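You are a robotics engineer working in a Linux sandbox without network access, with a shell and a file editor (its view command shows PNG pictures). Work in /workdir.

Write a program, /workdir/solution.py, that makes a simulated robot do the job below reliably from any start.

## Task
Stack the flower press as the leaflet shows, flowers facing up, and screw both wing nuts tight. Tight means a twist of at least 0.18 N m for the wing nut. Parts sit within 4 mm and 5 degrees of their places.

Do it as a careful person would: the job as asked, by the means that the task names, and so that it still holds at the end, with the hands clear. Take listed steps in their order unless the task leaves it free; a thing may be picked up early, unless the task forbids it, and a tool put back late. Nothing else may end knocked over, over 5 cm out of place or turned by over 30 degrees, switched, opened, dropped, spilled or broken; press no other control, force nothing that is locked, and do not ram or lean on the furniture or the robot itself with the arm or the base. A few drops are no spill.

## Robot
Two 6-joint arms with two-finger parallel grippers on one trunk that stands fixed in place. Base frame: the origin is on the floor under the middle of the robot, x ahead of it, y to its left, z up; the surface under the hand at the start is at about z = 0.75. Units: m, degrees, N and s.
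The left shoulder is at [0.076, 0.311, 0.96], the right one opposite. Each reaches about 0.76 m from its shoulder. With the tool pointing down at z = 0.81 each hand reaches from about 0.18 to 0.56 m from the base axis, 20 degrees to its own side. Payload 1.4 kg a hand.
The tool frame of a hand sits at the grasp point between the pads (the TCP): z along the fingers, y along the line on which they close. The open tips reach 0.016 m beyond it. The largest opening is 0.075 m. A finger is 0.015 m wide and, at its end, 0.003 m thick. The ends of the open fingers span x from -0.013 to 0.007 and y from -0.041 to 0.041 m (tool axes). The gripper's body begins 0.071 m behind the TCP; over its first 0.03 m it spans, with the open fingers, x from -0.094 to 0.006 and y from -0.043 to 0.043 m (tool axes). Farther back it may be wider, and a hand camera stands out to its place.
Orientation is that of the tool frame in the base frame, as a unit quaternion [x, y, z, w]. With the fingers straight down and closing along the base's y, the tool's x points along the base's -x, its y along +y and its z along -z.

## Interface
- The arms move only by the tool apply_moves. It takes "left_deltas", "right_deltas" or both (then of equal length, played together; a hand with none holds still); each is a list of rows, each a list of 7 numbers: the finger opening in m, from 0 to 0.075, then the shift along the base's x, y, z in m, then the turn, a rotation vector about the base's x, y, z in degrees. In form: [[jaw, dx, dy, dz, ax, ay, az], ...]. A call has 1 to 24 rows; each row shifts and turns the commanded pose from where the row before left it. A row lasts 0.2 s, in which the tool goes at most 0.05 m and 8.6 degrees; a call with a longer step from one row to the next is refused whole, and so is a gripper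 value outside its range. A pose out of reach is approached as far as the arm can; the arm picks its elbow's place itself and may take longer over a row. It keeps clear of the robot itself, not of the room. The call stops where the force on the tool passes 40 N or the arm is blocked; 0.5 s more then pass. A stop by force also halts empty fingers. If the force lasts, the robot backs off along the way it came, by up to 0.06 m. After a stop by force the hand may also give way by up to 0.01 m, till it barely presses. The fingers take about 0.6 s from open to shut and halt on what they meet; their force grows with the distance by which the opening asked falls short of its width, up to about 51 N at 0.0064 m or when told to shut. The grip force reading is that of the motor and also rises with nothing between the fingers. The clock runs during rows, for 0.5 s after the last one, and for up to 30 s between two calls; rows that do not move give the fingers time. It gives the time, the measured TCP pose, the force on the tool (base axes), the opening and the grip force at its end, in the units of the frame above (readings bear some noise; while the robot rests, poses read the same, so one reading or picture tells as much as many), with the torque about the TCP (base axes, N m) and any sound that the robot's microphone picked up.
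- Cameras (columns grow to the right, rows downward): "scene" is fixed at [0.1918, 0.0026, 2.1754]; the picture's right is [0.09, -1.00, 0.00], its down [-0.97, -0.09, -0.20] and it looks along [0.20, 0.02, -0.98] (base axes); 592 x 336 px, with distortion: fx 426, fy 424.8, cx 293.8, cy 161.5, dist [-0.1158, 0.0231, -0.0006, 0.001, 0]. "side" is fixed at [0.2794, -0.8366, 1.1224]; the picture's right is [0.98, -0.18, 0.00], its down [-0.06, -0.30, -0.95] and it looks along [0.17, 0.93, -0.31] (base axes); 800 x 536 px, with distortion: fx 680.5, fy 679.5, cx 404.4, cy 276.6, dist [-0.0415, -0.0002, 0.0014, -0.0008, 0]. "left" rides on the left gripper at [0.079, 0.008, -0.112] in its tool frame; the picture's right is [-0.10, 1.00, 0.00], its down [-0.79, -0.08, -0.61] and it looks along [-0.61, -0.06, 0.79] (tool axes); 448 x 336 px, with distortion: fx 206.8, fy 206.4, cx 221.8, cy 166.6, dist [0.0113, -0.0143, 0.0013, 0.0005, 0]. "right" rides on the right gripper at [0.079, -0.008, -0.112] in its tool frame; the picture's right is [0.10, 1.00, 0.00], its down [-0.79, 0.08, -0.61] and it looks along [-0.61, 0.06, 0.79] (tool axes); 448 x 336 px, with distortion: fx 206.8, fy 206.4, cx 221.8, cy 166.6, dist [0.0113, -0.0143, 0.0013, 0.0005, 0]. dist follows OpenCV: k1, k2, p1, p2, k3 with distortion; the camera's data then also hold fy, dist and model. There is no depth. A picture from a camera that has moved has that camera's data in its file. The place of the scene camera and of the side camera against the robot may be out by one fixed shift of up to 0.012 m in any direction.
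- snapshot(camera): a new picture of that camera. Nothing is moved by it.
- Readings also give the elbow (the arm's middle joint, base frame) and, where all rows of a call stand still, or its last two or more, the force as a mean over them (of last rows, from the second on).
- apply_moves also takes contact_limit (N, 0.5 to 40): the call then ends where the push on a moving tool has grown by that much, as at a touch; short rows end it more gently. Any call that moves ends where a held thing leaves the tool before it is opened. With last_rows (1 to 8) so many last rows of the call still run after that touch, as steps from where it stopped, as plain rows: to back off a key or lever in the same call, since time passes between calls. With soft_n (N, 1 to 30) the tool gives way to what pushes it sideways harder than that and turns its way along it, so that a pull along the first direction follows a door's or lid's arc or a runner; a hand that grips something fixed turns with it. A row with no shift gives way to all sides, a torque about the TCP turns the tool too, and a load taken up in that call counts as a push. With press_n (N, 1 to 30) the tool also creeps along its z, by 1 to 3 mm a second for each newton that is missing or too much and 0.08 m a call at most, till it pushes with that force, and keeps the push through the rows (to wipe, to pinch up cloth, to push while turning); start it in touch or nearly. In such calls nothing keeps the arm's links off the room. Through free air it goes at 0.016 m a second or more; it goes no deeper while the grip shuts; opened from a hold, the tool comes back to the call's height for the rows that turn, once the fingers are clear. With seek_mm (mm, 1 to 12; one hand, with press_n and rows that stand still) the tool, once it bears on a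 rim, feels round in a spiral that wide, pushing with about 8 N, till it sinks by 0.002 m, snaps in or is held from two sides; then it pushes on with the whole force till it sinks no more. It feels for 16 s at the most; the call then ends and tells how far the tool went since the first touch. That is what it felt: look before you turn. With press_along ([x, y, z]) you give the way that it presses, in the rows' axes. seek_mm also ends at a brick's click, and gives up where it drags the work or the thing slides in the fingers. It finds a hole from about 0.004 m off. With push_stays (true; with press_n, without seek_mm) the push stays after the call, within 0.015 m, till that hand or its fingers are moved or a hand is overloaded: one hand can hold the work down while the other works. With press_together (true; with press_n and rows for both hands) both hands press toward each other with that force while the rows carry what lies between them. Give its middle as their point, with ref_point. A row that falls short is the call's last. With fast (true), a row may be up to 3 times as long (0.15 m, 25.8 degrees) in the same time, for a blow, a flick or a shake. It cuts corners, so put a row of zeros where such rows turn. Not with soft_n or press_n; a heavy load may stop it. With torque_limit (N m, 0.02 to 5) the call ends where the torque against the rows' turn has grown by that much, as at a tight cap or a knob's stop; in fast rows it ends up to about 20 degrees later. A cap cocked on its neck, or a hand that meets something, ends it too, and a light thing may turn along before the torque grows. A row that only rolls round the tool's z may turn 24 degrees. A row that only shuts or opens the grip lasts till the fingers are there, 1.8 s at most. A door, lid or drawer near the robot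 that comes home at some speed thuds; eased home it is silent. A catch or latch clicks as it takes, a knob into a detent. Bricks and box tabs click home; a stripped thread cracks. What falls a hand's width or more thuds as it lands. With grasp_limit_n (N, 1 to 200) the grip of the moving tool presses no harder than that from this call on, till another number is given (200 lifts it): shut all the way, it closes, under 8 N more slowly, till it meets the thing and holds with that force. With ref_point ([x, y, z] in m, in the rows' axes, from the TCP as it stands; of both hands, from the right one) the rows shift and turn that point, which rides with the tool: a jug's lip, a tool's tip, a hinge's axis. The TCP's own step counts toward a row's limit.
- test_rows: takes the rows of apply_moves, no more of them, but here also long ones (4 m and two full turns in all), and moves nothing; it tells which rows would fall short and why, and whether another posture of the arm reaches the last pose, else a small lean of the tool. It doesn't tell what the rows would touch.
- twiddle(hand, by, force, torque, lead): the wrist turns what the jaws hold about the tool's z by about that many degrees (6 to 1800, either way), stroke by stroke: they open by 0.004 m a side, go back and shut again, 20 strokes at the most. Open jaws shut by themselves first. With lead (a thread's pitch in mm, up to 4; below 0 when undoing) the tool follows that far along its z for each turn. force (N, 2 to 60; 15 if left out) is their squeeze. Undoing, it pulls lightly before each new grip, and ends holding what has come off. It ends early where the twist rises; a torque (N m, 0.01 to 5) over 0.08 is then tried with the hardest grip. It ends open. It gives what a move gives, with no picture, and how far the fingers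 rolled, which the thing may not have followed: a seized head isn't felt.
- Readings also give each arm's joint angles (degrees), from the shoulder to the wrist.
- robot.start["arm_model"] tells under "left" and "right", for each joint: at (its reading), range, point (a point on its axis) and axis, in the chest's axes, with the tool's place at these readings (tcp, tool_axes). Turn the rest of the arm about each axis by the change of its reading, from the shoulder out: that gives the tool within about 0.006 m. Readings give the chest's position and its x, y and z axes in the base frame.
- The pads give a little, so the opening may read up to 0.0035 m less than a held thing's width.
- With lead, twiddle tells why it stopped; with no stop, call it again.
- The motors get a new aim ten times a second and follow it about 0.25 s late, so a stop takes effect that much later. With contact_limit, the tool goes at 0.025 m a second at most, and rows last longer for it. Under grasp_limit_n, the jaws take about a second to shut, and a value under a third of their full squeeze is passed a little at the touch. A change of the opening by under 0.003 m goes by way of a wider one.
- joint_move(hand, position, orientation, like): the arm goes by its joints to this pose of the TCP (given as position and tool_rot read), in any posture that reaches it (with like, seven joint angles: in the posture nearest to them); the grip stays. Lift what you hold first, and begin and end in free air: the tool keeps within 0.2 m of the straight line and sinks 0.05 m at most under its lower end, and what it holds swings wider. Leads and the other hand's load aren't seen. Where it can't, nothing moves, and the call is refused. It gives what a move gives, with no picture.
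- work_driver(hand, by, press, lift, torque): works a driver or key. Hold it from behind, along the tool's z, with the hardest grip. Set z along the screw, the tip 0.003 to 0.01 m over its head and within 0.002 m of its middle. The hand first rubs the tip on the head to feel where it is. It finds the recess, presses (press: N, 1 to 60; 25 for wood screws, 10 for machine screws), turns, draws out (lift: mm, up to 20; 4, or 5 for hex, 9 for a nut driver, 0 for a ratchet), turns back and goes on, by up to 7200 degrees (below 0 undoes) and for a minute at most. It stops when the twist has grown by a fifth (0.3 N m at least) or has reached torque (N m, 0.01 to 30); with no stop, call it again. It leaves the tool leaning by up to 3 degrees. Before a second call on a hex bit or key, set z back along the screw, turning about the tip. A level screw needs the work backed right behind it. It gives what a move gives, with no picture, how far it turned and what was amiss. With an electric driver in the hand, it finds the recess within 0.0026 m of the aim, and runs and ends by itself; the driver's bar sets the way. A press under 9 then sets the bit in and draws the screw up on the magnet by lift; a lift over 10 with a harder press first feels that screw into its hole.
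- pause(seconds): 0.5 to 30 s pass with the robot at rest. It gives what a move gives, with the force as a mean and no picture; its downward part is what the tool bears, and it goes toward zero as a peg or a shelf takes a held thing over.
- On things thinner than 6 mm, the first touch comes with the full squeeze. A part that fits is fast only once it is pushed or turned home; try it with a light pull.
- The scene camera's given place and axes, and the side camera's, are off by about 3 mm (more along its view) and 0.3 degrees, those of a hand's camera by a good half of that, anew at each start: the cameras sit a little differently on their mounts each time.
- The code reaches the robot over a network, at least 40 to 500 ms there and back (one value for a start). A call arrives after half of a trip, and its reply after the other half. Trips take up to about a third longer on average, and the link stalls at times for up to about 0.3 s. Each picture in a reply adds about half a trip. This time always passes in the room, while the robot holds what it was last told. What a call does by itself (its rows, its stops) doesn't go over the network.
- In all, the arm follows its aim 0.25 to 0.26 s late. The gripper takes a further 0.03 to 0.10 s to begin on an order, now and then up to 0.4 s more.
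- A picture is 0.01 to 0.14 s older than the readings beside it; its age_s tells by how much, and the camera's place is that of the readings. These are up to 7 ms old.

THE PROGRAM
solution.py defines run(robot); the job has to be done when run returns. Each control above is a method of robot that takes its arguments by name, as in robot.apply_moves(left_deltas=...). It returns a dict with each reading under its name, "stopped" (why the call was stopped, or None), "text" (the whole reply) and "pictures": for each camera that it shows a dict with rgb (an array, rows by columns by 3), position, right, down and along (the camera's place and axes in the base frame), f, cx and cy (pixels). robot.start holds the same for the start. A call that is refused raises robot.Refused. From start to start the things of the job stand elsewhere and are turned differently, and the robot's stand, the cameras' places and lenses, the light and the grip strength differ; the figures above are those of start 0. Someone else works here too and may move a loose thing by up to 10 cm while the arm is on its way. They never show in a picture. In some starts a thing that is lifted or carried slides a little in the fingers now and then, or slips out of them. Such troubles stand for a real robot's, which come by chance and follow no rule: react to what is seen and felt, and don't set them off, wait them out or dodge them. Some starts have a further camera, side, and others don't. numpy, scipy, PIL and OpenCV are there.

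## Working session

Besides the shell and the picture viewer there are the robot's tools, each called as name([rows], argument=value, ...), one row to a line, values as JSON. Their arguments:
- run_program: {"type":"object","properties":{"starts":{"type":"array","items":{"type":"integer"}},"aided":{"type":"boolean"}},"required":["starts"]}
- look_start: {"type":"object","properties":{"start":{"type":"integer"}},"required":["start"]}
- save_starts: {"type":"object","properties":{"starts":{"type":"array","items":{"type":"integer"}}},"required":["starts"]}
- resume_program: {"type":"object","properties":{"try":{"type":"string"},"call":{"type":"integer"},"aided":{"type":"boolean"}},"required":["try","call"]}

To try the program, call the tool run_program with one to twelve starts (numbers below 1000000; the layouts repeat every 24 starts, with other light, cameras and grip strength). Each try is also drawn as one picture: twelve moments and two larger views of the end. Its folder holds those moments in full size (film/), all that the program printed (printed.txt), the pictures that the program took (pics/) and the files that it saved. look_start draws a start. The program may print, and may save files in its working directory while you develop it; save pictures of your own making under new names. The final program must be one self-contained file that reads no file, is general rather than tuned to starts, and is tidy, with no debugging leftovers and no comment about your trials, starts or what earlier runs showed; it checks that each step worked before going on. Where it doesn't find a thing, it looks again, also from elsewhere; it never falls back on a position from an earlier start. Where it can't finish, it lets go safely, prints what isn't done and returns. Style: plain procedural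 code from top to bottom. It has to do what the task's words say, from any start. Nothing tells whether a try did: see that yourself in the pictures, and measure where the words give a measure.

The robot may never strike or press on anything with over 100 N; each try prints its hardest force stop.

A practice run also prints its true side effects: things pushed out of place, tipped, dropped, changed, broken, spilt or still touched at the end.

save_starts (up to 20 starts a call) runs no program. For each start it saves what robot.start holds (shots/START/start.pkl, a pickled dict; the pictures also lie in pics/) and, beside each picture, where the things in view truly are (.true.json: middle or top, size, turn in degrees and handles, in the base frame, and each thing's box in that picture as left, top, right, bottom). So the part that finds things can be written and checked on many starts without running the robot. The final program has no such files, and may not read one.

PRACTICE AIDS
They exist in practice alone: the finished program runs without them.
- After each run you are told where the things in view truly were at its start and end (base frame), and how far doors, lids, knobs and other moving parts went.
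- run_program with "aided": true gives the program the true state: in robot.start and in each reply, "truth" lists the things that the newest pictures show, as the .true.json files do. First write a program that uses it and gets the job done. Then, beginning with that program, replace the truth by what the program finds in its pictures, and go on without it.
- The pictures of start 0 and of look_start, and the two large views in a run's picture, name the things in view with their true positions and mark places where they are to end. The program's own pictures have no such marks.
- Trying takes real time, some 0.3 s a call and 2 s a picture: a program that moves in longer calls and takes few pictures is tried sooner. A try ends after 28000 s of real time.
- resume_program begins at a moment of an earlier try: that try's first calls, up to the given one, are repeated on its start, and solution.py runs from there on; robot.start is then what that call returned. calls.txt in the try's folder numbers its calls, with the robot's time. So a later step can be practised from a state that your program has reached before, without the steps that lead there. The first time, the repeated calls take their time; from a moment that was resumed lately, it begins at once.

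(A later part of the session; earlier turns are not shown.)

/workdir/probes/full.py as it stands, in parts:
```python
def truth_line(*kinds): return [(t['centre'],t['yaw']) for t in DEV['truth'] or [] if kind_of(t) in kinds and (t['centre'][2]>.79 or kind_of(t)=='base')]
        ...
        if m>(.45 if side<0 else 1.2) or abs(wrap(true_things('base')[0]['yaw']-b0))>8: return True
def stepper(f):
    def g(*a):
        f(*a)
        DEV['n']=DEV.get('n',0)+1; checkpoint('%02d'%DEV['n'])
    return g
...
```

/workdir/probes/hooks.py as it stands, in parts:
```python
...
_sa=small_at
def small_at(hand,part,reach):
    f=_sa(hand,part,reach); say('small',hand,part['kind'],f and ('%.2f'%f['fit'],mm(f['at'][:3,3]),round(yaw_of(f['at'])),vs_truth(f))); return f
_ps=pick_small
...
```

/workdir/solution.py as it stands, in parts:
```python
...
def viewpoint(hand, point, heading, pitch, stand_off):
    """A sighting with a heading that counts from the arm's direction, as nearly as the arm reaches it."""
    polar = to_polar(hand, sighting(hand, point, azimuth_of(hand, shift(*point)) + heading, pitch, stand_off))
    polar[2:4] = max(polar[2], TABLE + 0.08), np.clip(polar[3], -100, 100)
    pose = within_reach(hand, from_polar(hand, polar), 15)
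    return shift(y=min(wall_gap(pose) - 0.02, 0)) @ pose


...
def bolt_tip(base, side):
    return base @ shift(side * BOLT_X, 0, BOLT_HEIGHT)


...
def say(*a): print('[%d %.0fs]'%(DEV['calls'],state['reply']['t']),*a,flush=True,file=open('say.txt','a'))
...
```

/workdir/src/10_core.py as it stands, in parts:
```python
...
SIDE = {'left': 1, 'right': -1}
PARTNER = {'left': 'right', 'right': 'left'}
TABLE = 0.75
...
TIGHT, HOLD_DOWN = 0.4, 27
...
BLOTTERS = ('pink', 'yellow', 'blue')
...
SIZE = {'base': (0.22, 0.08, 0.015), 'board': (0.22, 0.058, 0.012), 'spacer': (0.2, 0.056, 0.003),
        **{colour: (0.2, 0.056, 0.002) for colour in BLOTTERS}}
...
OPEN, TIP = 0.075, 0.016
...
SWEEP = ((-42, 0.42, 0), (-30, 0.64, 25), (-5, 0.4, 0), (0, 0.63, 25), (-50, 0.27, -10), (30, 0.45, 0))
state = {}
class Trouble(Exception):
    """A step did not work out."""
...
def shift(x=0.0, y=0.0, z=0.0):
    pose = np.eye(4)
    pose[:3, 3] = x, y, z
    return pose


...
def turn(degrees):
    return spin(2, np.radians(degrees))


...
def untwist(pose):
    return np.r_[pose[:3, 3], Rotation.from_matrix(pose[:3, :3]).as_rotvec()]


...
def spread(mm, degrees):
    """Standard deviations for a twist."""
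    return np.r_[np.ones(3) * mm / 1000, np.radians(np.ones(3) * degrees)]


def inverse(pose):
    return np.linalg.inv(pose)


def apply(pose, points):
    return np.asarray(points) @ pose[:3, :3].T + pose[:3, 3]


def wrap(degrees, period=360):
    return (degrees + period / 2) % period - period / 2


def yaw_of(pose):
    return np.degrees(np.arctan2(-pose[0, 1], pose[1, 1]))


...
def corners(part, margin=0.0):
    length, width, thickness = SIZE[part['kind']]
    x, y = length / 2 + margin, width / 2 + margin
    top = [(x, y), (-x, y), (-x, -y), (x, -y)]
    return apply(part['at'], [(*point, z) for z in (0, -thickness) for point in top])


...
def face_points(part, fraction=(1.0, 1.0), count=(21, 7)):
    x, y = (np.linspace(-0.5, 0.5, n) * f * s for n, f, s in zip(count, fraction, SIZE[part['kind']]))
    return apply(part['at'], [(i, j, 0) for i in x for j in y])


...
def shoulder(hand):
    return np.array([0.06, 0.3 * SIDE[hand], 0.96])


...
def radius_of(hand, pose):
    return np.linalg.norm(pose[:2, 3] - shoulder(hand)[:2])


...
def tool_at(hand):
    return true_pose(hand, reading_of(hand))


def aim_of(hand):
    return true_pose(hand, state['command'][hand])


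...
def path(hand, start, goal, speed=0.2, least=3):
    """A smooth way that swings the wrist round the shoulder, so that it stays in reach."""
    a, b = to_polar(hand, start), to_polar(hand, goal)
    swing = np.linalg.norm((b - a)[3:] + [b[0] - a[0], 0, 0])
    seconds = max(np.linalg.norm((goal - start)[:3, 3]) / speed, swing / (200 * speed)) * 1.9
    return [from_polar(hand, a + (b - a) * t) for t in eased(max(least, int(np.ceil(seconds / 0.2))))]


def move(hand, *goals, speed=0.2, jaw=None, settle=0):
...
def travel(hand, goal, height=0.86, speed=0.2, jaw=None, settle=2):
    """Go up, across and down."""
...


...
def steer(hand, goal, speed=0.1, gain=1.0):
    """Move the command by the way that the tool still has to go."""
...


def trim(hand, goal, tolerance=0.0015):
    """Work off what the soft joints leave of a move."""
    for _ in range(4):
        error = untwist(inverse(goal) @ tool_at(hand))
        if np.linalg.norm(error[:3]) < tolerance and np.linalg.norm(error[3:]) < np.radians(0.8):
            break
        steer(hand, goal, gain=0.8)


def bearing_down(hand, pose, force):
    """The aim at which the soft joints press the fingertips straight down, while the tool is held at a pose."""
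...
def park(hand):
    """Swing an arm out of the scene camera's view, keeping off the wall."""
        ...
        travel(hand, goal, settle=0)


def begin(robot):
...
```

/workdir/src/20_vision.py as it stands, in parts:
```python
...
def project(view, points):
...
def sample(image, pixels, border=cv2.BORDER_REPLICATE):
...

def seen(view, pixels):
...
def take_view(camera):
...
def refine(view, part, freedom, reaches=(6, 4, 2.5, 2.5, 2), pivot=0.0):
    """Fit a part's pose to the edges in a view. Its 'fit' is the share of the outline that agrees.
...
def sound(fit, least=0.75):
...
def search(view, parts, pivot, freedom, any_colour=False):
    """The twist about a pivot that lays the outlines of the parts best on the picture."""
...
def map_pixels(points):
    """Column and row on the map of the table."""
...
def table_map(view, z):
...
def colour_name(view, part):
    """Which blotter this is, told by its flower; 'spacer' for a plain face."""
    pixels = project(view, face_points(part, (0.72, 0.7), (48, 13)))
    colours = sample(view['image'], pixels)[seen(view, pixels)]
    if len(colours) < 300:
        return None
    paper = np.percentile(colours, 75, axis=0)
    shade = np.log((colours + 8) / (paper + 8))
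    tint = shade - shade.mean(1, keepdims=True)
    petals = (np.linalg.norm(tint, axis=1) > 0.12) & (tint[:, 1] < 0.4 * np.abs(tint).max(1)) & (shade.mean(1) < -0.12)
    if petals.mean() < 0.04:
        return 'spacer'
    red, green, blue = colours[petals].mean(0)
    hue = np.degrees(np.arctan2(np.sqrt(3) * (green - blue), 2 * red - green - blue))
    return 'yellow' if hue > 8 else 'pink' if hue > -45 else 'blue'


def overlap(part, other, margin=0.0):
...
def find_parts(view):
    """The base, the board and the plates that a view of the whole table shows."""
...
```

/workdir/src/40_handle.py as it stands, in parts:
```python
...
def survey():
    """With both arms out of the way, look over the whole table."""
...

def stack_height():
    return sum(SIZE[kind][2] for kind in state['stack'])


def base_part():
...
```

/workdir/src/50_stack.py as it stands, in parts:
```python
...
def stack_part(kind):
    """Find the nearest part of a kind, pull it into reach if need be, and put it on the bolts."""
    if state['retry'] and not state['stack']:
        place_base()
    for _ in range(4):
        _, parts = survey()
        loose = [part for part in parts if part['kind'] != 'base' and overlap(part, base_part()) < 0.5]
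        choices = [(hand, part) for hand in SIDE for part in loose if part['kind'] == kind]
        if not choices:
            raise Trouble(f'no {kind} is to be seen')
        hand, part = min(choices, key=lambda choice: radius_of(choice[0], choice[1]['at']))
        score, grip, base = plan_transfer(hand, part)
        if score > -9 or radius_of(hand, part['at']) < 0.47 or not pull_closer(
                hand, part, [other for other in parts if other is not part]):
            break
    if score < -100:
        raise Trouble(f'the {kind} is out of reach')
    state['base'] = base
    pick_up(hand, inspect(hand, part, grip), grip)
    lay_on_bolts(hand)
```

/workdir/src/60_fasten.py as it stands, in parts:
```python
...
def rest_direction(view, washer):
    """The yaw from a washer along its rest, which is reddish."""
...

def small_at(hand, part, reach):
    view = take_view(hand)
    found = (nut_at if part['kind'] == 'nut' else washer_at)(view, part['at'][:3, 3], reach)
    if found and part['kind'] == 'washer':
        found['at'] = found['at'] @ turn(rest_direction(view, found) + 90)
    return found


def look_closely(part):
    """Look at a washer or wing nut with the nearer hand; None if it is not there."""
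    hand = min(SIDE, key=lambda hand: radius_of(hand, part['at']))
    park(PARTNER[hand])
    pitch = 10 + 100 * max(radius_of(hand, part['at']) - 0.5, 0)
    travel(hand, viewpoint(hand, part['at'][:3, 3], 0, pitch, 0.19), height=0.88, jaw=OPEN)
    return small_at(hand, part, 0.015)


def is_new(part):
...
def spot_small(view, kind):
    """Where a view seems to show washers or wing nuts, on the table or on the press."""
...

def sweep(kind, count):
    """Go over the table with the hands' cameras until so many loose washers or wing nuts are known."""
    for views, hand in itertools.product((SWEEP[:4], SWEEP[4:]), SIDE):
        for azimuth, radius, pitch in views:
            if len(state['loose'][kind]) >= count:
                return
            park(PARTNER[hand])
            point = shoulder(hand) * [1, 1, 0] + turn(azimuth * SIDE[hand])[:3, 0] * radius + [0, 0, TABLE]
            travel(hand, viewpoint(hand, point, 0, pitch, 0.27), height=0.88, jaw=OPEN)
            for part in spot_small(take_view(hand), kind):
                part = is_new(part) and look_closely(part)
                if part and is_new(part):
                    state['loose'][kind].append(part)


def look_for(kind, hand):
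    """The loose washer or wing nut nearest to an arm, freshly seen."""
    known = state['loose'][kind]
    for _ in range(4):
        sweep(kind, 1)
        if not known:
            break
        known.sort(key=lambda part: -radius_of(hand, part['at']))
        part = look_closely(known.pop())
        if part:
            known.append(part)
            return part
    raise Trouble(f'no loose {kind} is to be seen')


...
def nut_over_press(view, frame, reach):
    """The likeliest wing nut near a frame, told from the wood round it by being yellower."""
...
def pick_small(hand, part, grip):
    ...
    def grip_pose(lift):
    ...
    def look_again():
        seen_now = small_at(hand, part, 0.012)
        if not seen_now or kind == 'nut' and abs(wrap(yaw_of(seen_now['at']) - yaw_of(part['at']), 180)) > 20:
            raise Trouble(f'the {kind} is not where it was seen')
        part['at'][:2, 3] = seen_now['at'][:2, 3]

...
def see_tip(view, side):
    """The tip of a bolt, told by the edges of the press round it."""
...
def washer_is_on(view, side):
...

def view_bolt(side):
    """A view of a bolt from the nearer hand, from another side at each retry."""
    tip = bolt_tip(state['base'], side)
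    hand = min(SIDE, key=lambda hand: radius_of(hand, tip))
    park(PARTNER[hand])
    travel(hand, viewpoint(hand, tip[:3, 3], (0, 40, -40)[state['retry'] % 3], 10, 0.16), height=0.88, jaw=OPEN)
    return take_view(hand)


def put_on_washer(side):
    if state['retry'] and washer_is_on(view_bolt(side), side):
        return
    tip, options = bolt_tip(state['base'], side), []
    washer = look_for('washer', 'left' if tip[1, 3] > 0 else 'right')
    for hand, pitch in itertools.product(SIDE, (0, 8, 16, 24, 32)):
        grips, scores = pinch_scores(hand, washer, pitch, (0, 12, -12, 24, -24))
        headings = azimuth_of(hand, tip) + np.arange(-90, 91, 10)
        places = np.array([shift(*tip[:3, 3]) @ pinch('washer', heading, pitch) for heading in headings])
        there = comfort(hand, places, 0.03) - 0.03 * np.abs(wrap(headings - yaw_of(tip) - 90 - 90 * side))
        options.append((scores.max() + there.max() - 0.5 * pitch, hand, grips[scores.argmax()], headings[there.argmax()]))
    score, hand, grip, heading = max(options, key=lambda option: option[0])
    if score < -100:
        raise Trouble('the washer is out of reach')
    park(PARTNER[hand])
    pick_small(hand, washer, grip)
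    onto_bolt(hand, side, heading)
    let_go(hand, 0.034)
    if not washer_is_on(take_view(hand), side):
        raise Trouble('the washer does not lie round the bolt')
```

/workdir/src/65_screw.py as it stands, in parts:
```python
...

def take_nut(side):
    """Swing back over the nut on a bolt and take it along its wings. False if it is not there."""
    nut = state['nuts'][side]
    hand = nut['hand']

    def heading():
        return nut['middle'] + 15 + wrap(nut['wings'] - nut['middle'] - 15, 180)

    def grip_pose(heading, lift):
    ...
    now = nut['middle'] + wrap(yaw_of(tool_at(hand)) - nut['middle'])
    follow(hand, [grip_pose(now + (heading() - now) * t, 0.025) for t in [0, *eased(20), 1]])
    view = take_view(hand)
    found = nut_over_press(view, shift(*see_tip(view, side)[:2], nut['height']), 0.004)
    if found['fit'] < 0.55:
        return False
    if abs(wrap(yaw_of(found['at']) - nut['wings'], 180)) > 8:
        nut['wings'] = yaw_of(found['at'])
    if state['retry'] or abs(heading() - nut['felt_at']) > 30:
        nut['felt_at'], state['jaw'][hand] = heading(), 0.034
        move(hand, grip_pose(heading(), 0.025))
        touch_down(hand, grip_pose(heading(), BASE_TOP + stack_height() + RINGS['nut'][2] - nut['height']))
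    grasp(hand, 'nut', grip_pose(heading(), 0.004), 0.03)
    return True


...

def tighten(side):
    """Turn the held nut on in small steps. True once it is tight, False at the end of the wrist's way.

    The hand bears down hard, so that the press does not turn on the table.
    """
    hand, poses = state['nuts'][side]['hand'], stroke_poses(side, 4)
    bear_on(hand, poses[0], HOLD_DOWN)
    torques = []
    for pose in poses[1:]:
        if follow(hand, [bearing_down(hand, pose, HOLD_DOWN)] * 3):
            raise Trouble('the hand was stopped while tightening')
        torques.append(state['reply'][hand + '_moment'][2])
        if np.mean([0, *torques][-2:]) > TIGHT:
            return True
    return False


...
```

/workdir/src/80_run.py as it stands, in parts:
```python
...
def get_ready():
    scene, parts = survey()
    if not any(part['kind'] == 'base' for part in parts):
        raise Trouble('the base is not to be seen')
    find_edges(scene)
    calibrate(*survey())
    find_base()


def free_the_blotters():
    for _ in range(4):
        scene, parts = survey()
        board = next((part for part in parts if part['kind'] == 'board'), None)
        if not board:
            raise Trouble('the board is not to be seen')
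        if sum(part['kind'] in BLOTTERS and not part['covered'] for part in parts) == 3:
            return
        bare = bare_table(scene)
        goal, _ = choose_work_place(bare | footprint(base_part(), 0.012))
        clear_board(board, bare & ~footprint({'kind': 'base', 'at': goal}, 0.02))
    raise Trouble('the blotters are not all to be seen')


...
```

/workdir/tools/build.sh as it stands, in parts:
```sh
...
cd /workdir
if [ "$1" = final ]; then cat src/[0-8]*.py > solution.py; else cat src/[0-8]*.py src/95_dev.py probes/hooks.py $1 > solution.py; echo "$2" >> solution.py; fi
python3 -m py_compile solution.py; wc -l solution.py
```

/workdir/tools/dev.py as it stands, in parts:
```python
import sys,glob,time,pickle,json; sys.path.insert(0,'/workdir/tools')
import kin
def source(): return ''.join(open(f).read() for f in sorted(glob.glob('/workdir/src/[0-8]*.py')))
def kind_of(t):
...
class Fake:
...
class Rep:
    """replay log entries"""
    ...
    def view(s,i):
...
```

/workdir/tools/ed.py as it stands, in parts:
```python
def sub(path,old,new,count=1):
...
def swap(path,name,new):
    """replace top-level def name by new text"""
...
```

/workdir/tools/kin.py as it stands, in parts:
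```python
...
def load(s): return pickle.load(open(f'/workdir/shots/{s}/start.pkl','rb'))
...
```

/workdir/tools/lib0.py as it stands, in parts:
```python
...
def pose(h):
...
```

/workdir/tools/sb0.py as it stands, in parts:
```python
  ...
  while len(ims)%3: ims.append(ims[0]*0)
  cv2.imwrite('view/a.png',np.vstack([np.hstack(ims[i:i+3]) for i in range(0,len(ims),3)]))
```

```bash
cd /workdir; cat > tools/sc2.py <<'E'
# hand views through find_parts
import sys; sys.path.insert(0,'/workdir/tools')
from dev import *
exec(source())
import time
for run in sys.argv[1:]:
    R=Rep(globals(),run); T=None
    for i,e in enumerate(R.L):
        if e['cam']=='scene' and e['truth']: T=[t for t in e['truth'] if kind_of(t) in SIZE]
        if e['cam']!='scene' and e['tag'] in('sweep','calibrate') and T:
            v=R.view(i); t0=time.time()
            try: P=find_parts(v)
            except Exception as x: print(run,e['call'],'EXC',repr(x)[:60]); continue
            out=[]; used=set()
            for p in P:
                m=[j for j,t in enumerate(T) if kind_of(t)==p['kind'] and np.linalg.norm(p['at'][:2,3]-t['centre'][:2])<.02]
                used|=set(m); out.append(p['kind'] if m else 'FALSE-'+p['kind'])
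            for j,t in enumerate(T):
                if j not in used and seen(v,project(v,face_points({'kind':kind_of(t),'at':shift(*t['centre'])@turn(t['yaw'])}))).mean()>.95: out.append('MISS-'+kind_of(t))
            print(run,e['call'],e['tag'],'%.1fs'%(time.time()-t0),out)
E
python3 tools/sc2.py 029_start1 029_start2 | cut -c1-170
```

```text
029_start1 7 calibrate 0.3s ['spacer', 'spacer']
029_start1 9 calibrate 0.3s ['spacer']
029_start1 11 calibrate 0.3s ['spacer']
029_start1 13 calibrate 0.3s ['spacer']
029_start1 15 calibrate 0.3s ['spacer']
029_start1 18 calibrate 0.4s ['base']
029_start1 20 calibrate 0.3s []
029_start1 22 calibrate 0.4s ['base', 'yellow', 'FALSE-board']
029_start1 24 calibrate 0.4s ['base', 'yellow']
029_start1 26 calibrate 0.3s ['base']
029_start1 29 calibrate 0.5s ['base', 'yellow', 'FALSE-board', 'MISS-spacer', 'MISS-spacer']
029_start1 31 calibrate 0.3s []
029_start1 33 calibrate 0.3s []
029_start1 35 calibrate 0.3s ['yellow']
029_start1 37 calibrate 0.3s ['pink', 'FALSE-board', 'MISS-spacer']
029_start1 40 calibrate 0.3s []
029_start1 42 calibrate 0.3s ['pink', 'MISS-blue']
029_start1 44 calibrate 0.3s []
029_start1 46 calibrate 0.4s ['base', 'FALSE-board', 'MISS-spacer']
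029_start1 48 calibrate 0.3s ['pink']
029_start1 55 sweep 0.3s ['board']
029_start1 59 sweep 0.3s []
029_start1 61 sweep 0.3s ['spacer']
029_start1 63 sweep 0.3s ['spacer']
029_start1 67 sweep 0.3s []
029_start2 7 calibrate 0.3s ['spacer', 'spacer', 'spacer']
029_start2 10 calibrate 0.3s []
029_start2 12 calibrate 0.3s []
029_start2 15 calibrate 0.3s ['spacer']
029_start2 17 calibrate 0.3s ['FALSE-yellow', 'MISS-spacer']
029_start2 20 calibrate 0.3s ['base', 'FALSE-yellow', 'MISS-spacer']
029_start2 22 calibrate 0.3s ['spacer']
029_start2 24 calibrate 0.4s ['base', 'FALSE-board', 'MISS-board']
029_start2 26 calibrate 0.4s ['FALSE-board', 'MISS-base', 'MISS-pink']
029_start2 28 calibrate 0.3s ['base', 'spacer']
029_start2 32 calibrate 0.4s ['base', 'FALSE-board', 'MISS-pink', 'MISS-board']
029_start2 34 calibrate 0.4s ['board']
029_start2 36 calibrate 0.3s ['yellow']
029_start2 38 calibrate 0.3s ['yellow']
029_start2 40 calibrate 0.3s ['FALSE-yellow', 'MISS-pink']
029_start2 43 calibrate 0.3s ['board']
029_start2 45 calibrate 0.4s ['board']
029_start2 47 calibrate 0.6s ['spacer', 'spacer', 'FALSE-board']
029_start2 49 calibrate 0.4s ['spacer', 'FALSE-board', 'MISS-spacer']
029_start2 51 calibrate 0.3s ['base', 'spacer']
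029_start2 58 sweep 0.2s []
029_start2 475 sweep 0.2s []
029_start2 1077 sweep 0.2s []
029_start2 1079 sweep 0.2s []
029_start2 1081 sweep 0.2s []
029_start2 1085 sweep 0.2s []
029_start2 1089 sweep 0.3s ['FALSE-board']
029_start2 1099 sweep 0.3s []
029_start2 1101 sweep 0.2s []
029_start2 1103 sweep 0.2s []
029_start2 1106 sweep 0.2s []
029_start2 1108 sweep 0.2s []
029_start2 1114 sweep 0.2s []
029_start2 1117 sweep 0.2s []
029_start2 1128 sweep 0.2s ['FALSE-base']
029_start2 1130 sweep 0.2s []
029_start2 1132 sweep 0.2s []
029_start2 1136 sweep 0.2s []
029_start2 1140 sweep 0.3s ['base', 'MISS-spacer', 'MISS-pink', 'MISS-spacer']
029_start2 1150 sweep 0.2s []
029_start2 1152 sweep 0.2s []
029_start2 1154 sweep 0.2s []
029_start2 1157 sweep 0.2s []
029_start2 1159 sweep 0.3s []
029_start2 1165 sweep 0.2s []
029_start2 1168 sweep 0.2s []
029_start2 1179 sweep 0.2s ['MISS-spacer', 'MISS-pink', 'MISS-spacer']
029_start2 1181 sweep 0.2s []
029_start2 1183 sweep 0.2s []
029_start2 1187 sweep 0.2s []
029_start2 1191 sweep 0.3s ['base', 'MISS-spacer', 'MISS-pink']
029_start2 1201 sweep 0.4s []
029_start2 1203 sweep 0.3s []
029_start2 1205 sweep 0.2s []
029_start2 1208 sweep 0.3s []
029_start2 1210 sweep 0.2s []
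029_start2 1216 sweep 0.2s []
029_start2 1219 sweep 0.2s []
029_start2 1230 sweep 0.2s ['MISS-spacer', 'MISS-pink']
029_start2 1232 sweep 0.2s []
029_start2 1234 sweep 0.2s []
029_start2 1238 sweep 0.2s []
029_start2 1242 sweep 0.3s ['board', 'MISS-spacer', 'MISS-pink', 'MISS-spacer']
029_start2 1252 sweep 0.2s []
029_start2 1254 sweep 0.2s []
029_start2 1256 sweep 0.2s []
029_start2 1259 sweep 0.3s []
029_start2 1261 sweep 0.3s []
029_start2 1267 sweep 0.2s []
029_start2 1270 sweep 0.3s []
029_start2 1281 sweep 0.4s []
029_start2 1283 sweep 0.3s []
029_start2 1285 sweep 0.3s []
029_start2 1289 sweep 0.3s []
029_start2 1293 sweep 0.3s ['FALSE-board', 'MISS-spacer', 'MISS-pink', 'MISS-spacer']
029_start2 1304 sweep 0.2s []
029_start2 1306 sweep 0.2s []
029_start2 1308 sweep 0.2s []
029_start2 1311 sweep 0.2s []
029_start2 1313 sweep 0.2s []
029_start2 1319 sweep 0.2s []
029_start2 1322 sweep 0.2s []
029_start2 1333 sweep 0.3s ['FALSE-base', 'MISS-spacer', 'MISS-pink']
029_start2 1335 sweep 0.3s []
029_start2 1337 sweep 0.3s []
029_start2 1341 sweep 0.3s []
029_start2 1345 sweep 0.3s ['base', 'MISS-spacer', 'MISS-pink', 'MISS-spacer', 'MISS-spacer']
029_start2 1356 sweep 0.3s []
029_start2 1358 sweep 0.3s []
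029_start2 1360 sweep 0.3s []
029_start2 1363 sweep 0.3s []
029_start2 1365 sweep 0.2s []
029_start2 1371 sweep 0.2s []
029_start2 1374 sweep 0.2s []
```

```bash
cd /workdir; cat > /tmp/t.py <<'E'
import sys; sys.path.insert(0,'/workdir/tools')
from dev import *
exec(source())
ims=[]
for s in (14,32,35,38,36,12,25,34):
    R=Fake(kin.load(s)); begin(R); v=take_view('scene'); P=find_parts(v)
    im,valid=table_map(v,0.765); im=(im[...,::-1]*(0.6+0.4*valid[...,None])).astype(np.uint8)
    im=cv2.resize(im,None,fx=1.5,fy=1.5,interpolation=cv2.INTER_CUBIC)
    for p in P:
        c=(map_pixels(corners(p)[:4])*1.5).astype(np.int32); cv2.polylines(im,[c],True,(0,255,0),1); cv2.putText(im,p['kind']+'*'*int(p['covered']),tuple(c.mean(0).astype(int)),0,.45,(0,0,255),1)
    im=im[40:460,130:530].copy(); cv2.putText(im,str(s),(5,20),0,.7,(0,255,255),2); ims.append(im)
cv2.imwrite('view/a.png',np.vstack([np.hstack(ims[:4]),np.hstack(ims[4:])]))
E
python3 /tmp/t.py
```

```text
(no output)
```

View /workdir/view/a.png

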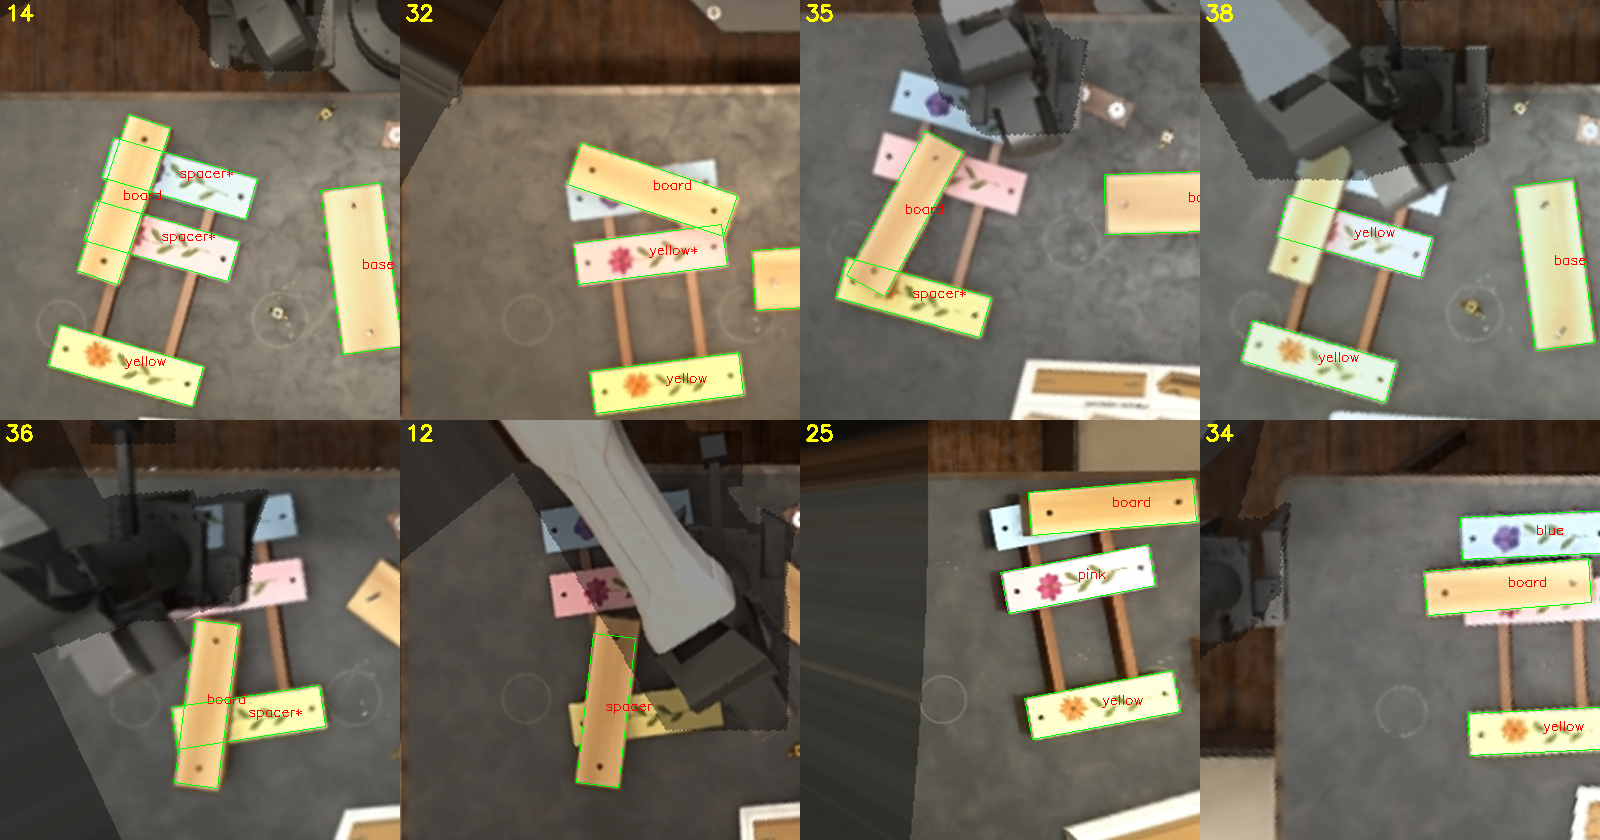

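```bash
cd /workdir; cat > tools/cn0.py <<'E'
import sys; sys.path.insert(0,'/workdir/tools')
from dev import *
exec(source())
import os
S=[]
def add(name,v,part):
    pixels = project(v, face_points(part, (0.72, 0.7), (48, 13)))
    ok=seen(v,pixels)
    if ok.mean()>.9: S.append((name,part['kind'],sample(v['image'], pixels)[ok]))
for s in range(40):
    R=Fake(kin.load(s)); begin(R); T=json.load(open(f'shots/{s}/pics/000_scene.true.json')); T=T if isinstance(T,list) else T.get('things',T)
    v=take_view('scene'); P=find_parts(v)
    B=[{'kind':'board','at':shift(*t['centre'])@turn(t['yaw'])} for t in T if kind_of(t)=='board']
    for p in P:
        m=[t for t in T if kind_of(t) in BLOTTERS+('spacer',) and np.linalg.norm(p['at'][:2,3]-t['centre'][:2])<.025]
        if m and p['kind'] not in('board','base') and not any(overlap(p,b,.005)>.05 for b in B): add('s%d'%s,v,{**p,'kind':kind_of(m[0])})
for run in sorted(os.listdir('runs')):
    if run<'017' or not os.path.exists(f'runs/{run}/log.pkl'): continue
    try: R=Rep(globals(),run)
    except Exception: continue
    for i,e in enumerate(R.L):
        if e.get('tag')=='look_at' and e['truth']:
            v=R.view(i); T=[t for t in e['truth'] if kind_of(t) in BLOTTERS+('spacer',)]
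            if not T: continue
            t=min(T,key=lambda t:np.linalg.norm(apply(v['tool'],(-.078,0,.07))[:2]-t['centre'][:2]))
            if np.linalg.norm(apply(v['tool'],(-.078,0,.07))[:2]-t['centre'][:2])>.05: continue
            p={'kind':kind_of(t),'at':shift(*t['centre'][:2],.765)@turn(t['yaw'])}; fr=spread([5,5,6],[6,4,2])
            p['at']=search(v,[p],p['at'],fr)@p['at']; f=refine(v,p,fr)
            if sound(f): add('h'+run,v,f)
pickle.dump(S,open('/tmp/cn.pkl','wb')); print(len(S))
E
python3 tools/cn0.py; cat > tools/cn1.py <<'E'
import pickle,numpy as np,collections
S=pickle.load(open('/tmp/cn.pkl','rb')); out=collections.defaultdict(list)
for name,kind,colours in S:
    paper = np.percentile(colours, 75, axis=0)
    shade = np.log((colours + 8) / (paper + 8))
    tint = shade - shade.mean(1, keepdims=True)
    petals = (np.linalg.norm(tint, axis=1) > 0.12) & (tint[:, 1] < 0.4 * np.abs(tint).max(1)) & (shade.mean(1) < -0.12)
    if petals.any():
        r,g,b=colours[petals].mean(0); hue=np.degrees(np.arctan2(np.sqrt(3)*(g-b),2*r-g-b))
        r,g,b=shade[petals].mean(0); h2=np.degrees(np.arctan2(np.sqrt(3)*(g-b),2*r-g-b))
        r,g,b=np.median(shade[petals],0); h3=np.degrees(np.arctan2(np.sqrt(3)*(g-b),2*r-g-b))
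        r,g,b=np.median(colours[petals],0); h4=np.degrees(np.arctan2(np.sqrt(3)*(g-b),2*r-g-b))
    else: hue=h2=h3=h4=0
    out[name[0],kind].append((petals.mean()*100,hue,h2,h3,h4,(h3+h4)/2))
for k in sorted(out):
    a=np.array(out[k]); print(k,len(a),' | '.join('%.0f %.0f %.0f'%tuple(np.percentile(c,[0,50,100])) for c in a.T))
E
python3 tools/cn1.py
```

```text
308
('h', 'blue') 18 14 15 35 | -132 -95 -77 | -123 -80 -73 | -155 -82 -74 | -155 -94 -76 | -154 -88 -75
('h', 'pink') 24 18 41 50 | -12 -1 6 | -22 -10 -0 | -28 5 12 | -16 5 12 | -22 4 12
('h', 'spacer') 84 0 0 50 | 0 0 34 | 0 0 31 | 0 0 30 | 0 0 34 | 0 0 29
('h', 'yellow') 18 18 45 51 | 26 39 41 | 22 32 39 | 21 36 42 | 24 42 44 | 23 39 42
('s', 'blue') 15 10 13 14 | -110 -99 -83 | -89 -74 -53 | -90 -74 -60 | -113 -98 -81 | -97 -83 -74
('s', 'pink') 12 13 17 22 | -19 -8 -0 | -28 -16 -6 | -28 -18 3 | -19 -10 4 | -22 -15 4
('s', 'spacer') 117 0 0 1 | 0 0 34 | -141 0 0 | -141 0 0 | 0 0 34 | -57 0 0
('s', 'yellow') 20 12 16 24 | 28 33 41 | 22 29 44 | 20 28 44 | 26 31 40 | 23 30 42
```

```bash
cd /workdir; python3 - <<'E'
import sys; sys.path.insert(0,'tools')
from ed import *
sub('src/20_vision.py',"hue > 8 else","hue > 16 else")
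sub('src/80_run.py',"""        if sum(part['kind'] in BLOTTERS and not part['covered'] for part in parts) == 3:""","""        if {part['kind'] for part in parts if not part['covered']} >= set(BLOTTERS):""")
swap('src/10_core.py','trim','''
def trim(hand, goal, tolerance=0.0015):
    """Work off what the soft joints leave of a move, unless the tool has come to bear on something."""
    for _ in range(4):
        error = untwist(inverse(goal) @ tool_at(hand))
        there = np.linalg.norm(error[:3]) < tolerance and np.linalg.norm(error[3:]) < np.radians(0.8)
        if there or (tool_at(hand) - aim_of(hand))[2, 3] > 0.013:
            break
        steer(hand, goal, gain=0.8)
''')
sub('src/40_handle.py','''def stack_height():''','''def sweep_views(stand_off):
    """Views from the hands' cameras that cover the table, each taken when it is asked for."""
    for spots, hand in itertools.product((SWEEP[:4], SWEEP[4:]), SIDE):
        for azimuth, radius, pitch in spots:
            park(PARTNER[hand])
            point = shoulder(hand) * [1, 1, 0] + turn(azimuth * SIDE[hand])[:3, 0] * radius + [0, 0, TABLE]
            travel(hand, viewpoint(hand, point, 0, pitch, stand_off), height=0.88, jaw=OPEN)
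            yield take_view(hand)


def view_of(pose, stand_off):
    """A view of a place from the nearer hand, from another side at each retry."""
    hand = min(SIDE, key=lambda hand: radius_of(hand, pose))
    park(PARTNER[hand])
    pitch = 10 + 100 * max(radius_of(hand, pose) - 0.5, 0)
    heading = (0, 30, -30)[state['retry'] % 3]
    travel(hand, viewpoint(hand, pose[:3, 3], heading, pitch, stand_off), height=0.88, jaw=OPEN)
    return take_view(hand)


def off_the_press(parts):
    return [part for part in parts if part['kind'] != 'base' and overlap(part, base_part()) < 0.5]


def loose_parts(kind):
    """The flat parts beside the press. If the scene camera shows none of a kind, the hands go and look for one."""
    parts = off_the_press(survey()[1])
    if any(part['kind'] == kind for part in parts):
        return parts
    for view in sweep_views(0.33):
        for hint in off_the_press(find_parts(view)):
            if not any(overlap(hint, part) > 0.5 for part in parts):
                parts += [part for part in find_parts(view_of(hint['at'], 0.26)) if overlap(part, hint) > 0.5]
            if any(part['kind'] == kind for part in parts):
                return parts
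    raise Trouble(f'no {kind} is to be seen')


def stack_height():''')
sub('src/50_stack.py','''        _, parts = survey()
        loose = [part for part in parts if part['kind'] != 'base' and overlap(part, base_part()) < 0.5]
        choices = [(hand, part) for hand in SIDE for part in loose if part['kind'] == kind]
        if not choices:
            raise Trouble(f'no {kind} is to be seen')
''','''        parts = loose_parts(kind)
        choices = [(hand, part) for hand in SIDE for part in parts if part['kind'] == kind]
''')
sub('src/50_stack.py',"[other for other in parts if other is not part]):","[base_part(), *(other for other in parts if other is not part)]):")
swap('src/60_fasten.py','small_at','''
def small_at(view, part, reach):
    """A washer or wing nut as a view shows it near its place; None if it is not there."""
    found = (nut_at if part['kind'] == 'nut' else washer_at)(view, part['at'][:3, 3], reach)
    if found and part['kind'] == 'washer':
        found['at'] = found['at'] @ turn(rest_direction(view, found) + 90)
    return found
''')
swap('src/60_fasten.py','look_closely','''
def look_closely(part):
    return small_at(view_of(part['at'], 0.19), part, 0.015)
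''')
sub('src/60_fasten.py',"small_at(hand, part, 0.012)","small_at(take_view(hand), part, 0.012)")
swap('src/60_fasten.py','sweep','''
def sweep(kind, count):
    """Go over the table with the hands' cameras until so many loose washers or wing nuts are known."""
    for view in sweep_views(0.27):
        for part in spot_small(view, kind):
            part = is_new(part) and look_closely(part)
            if part and is_new(part):
                state['loose'][kind].append(part)
        if len(state['loose'][kind]) >= count:
            return
''')
sub('src/60_fasten.py',"""        sweep(kind, 1)
        if not known:
""","""        if not known:
            sweep(kind, 1)
        if not known:
""")
swap('src/60_fasten.py','view_bolt','')
sub('src/60_fasten.py',"washer_is_on(view_bolt(side), side)","washer_is_on(view_of(bolt_tip(state['base'], side), 0.16), side)")
sub('src/65_screw.py','''def take_nut(side):''','''def nut_on_bolt(view, side):
    """The yaw of the wings of the nut on a bolt; None if a view shows none there."""
    found = nut_over_press(view, shift(*see_tip(view, side)[:2], state['nuts'][side]['height']), 0.004)
    return yaw_of(found['at']) if found['fit'] > 0.55 else None


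def take_nut(side):''')
sub('src/65_screw.py','''    view = take_view(hand)
    found = nut_over_press(view, shift(*see_tip(view, side)[:2], nut['height']), 0.004)
    if found['fit'] < 0.55:
        return False
    if abs(wrap(yaw_of(found['at']) - nut['wings'], 180)) > 8:
        nut['wings'] = yaw_of(found['at'])
''','''    wings = nut_on_bolt(take_view(hand), side)
    if wings is None:
        move(hand, grip_pose(nut['middle'], 0.06), settle=2)
        wings = nut_on_bolt(take_view(hand), side)
    if wings is None:
        return False
    if abs(wrap(wings - nut['wings'], 180)) > 8:
        nut['wings'] = wings
''')
sub('src/65_screw.py',"if state['retry'] or abs(heading() - nut['felt_at']) > 30:","if abs(heading() - nut['felt_at']) > 30:")
sub('src/65_screw.py',"""        park(PARTNER[hand])
        travel(hand, grip_pose(heading(), 0.03), jaw=0.05)
""","""        park(PARTNER[hand])
        travel(hand, grip_pose(heading(), 0.03), jaw=0.05)
        nut['felt_at'] = np.inf
""")
sub('src/65_screw.py',"""        if np.mean([0, *torques][-2:]) > TIGHT:
            return True""","""        if np.mean([0, *torques][-2:]) > TIGHT:
            print(f'A wing nut is tight: the wrist reads {torques[-1]:.2f} N m')
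            return True""")
s=open('probes/full.py').read()
a=s.index('def tighten(side):'); b=s.index('def stepper')
s=s[:a]+'''_tg=tighten
def tighten(side):
    n=state['nuts'][side]; hand=n['hand']; c=len(CALLS); o=_tg(side); take_view(hand)
    say('tight',o,[x['r'][hand+'_moment'][2] for x in CALLS[c:]],'F',state['reply'][hand+'_wrist_force'],truth_line('nut','base')); return o
'''+s[b:]
open('probes/full.py','w').write(s)
sub('probes/hooks.py',"def small_at(hand,part,reach):\n    f=_sa(hand,part,reach); say('small',hand,","def small_at(view,part,reach):\n    f=_sa(view,part,reach); say('small',view['camera'],")
E
grep -n "small_at\|view_bolt\|sweep(" src/*.py probes/hooks.py probes/full.py | cut -c1-150; tools/build.sh probes/full.py; python3 -m pyflakes solution.py 2>/dev/null | head
```

```text
src/60_fasten.py:41:def small_at(view, part, reach):
src/60_fasten.py:50:    return small_at(view_of(part['at'], 0.19), part, 0.015)
src/60_fasten.py:67:def sweep(kind, count):
src/60_fasten.py:83:            sweep(kind, 1)
src/60_fasten.py:141:        seen_now = small_at(take_view(hand), part, 0.012)
probes/hooks.py:33:_sa=small_at
probes/hooks.py:34:def small_at(view,part,reach):
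2098 solution.py
```

```bash
cd /workdir; cat > tools/lint.py <<'E'
import sys,ast,builtins,symtable,re
sys.path.insert(0,'/workdir/tools'); from dev import source
s=source(); top=symtable.symtable(s,'s','exec'); defined={x.get_name() for x in top.get_symbols() if x.is_assigned() or x.is_imported() or x.is_namespace()}; used=set()
def walk(t):
    for x in t.get_symbols():
        if x.is_global() and x.is_referenced() or t is top and x.is_referenced():
            used.add(x.get_name())
            if x.get_name() not in defined and not hasattr(builtins,x.get_name()): print('undefined',x.get_name(),t.get_name())
    for c in t.get_children(): walk(c)
walk(top); print('unused',sorted(defined-used-{'run'}))
tree=ast.parse(s); F={n.name:n for n in tree.body if isinstance(n,ast.FunctionDef)}
for n in ast.walk(tree):
    if isinstance(n,ast.Call) and isinstance(n.func,ast.Name) and n.func.id in F and not any(isinstance(a,ast.Starred) for a in n.args):
        a=F[n.func.id].args; lo=len(a.args)-len(a.defaults); k=len(n.args)+len([w for w in n.keywords if w.arg in[x.arg for x in a.args]])
        if k<lo or (len(n.args)>len(a.args) and not a.vararg): print('args',n.func.id,n.lineno)
print('long',[i+1 for i,l in enumerate(s.split('\n')) if len(l)>124], 'lines',s.count('\n'))
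E
python3 tools/lint.py
```

```text
unused []
long [1035] lines 1997
```

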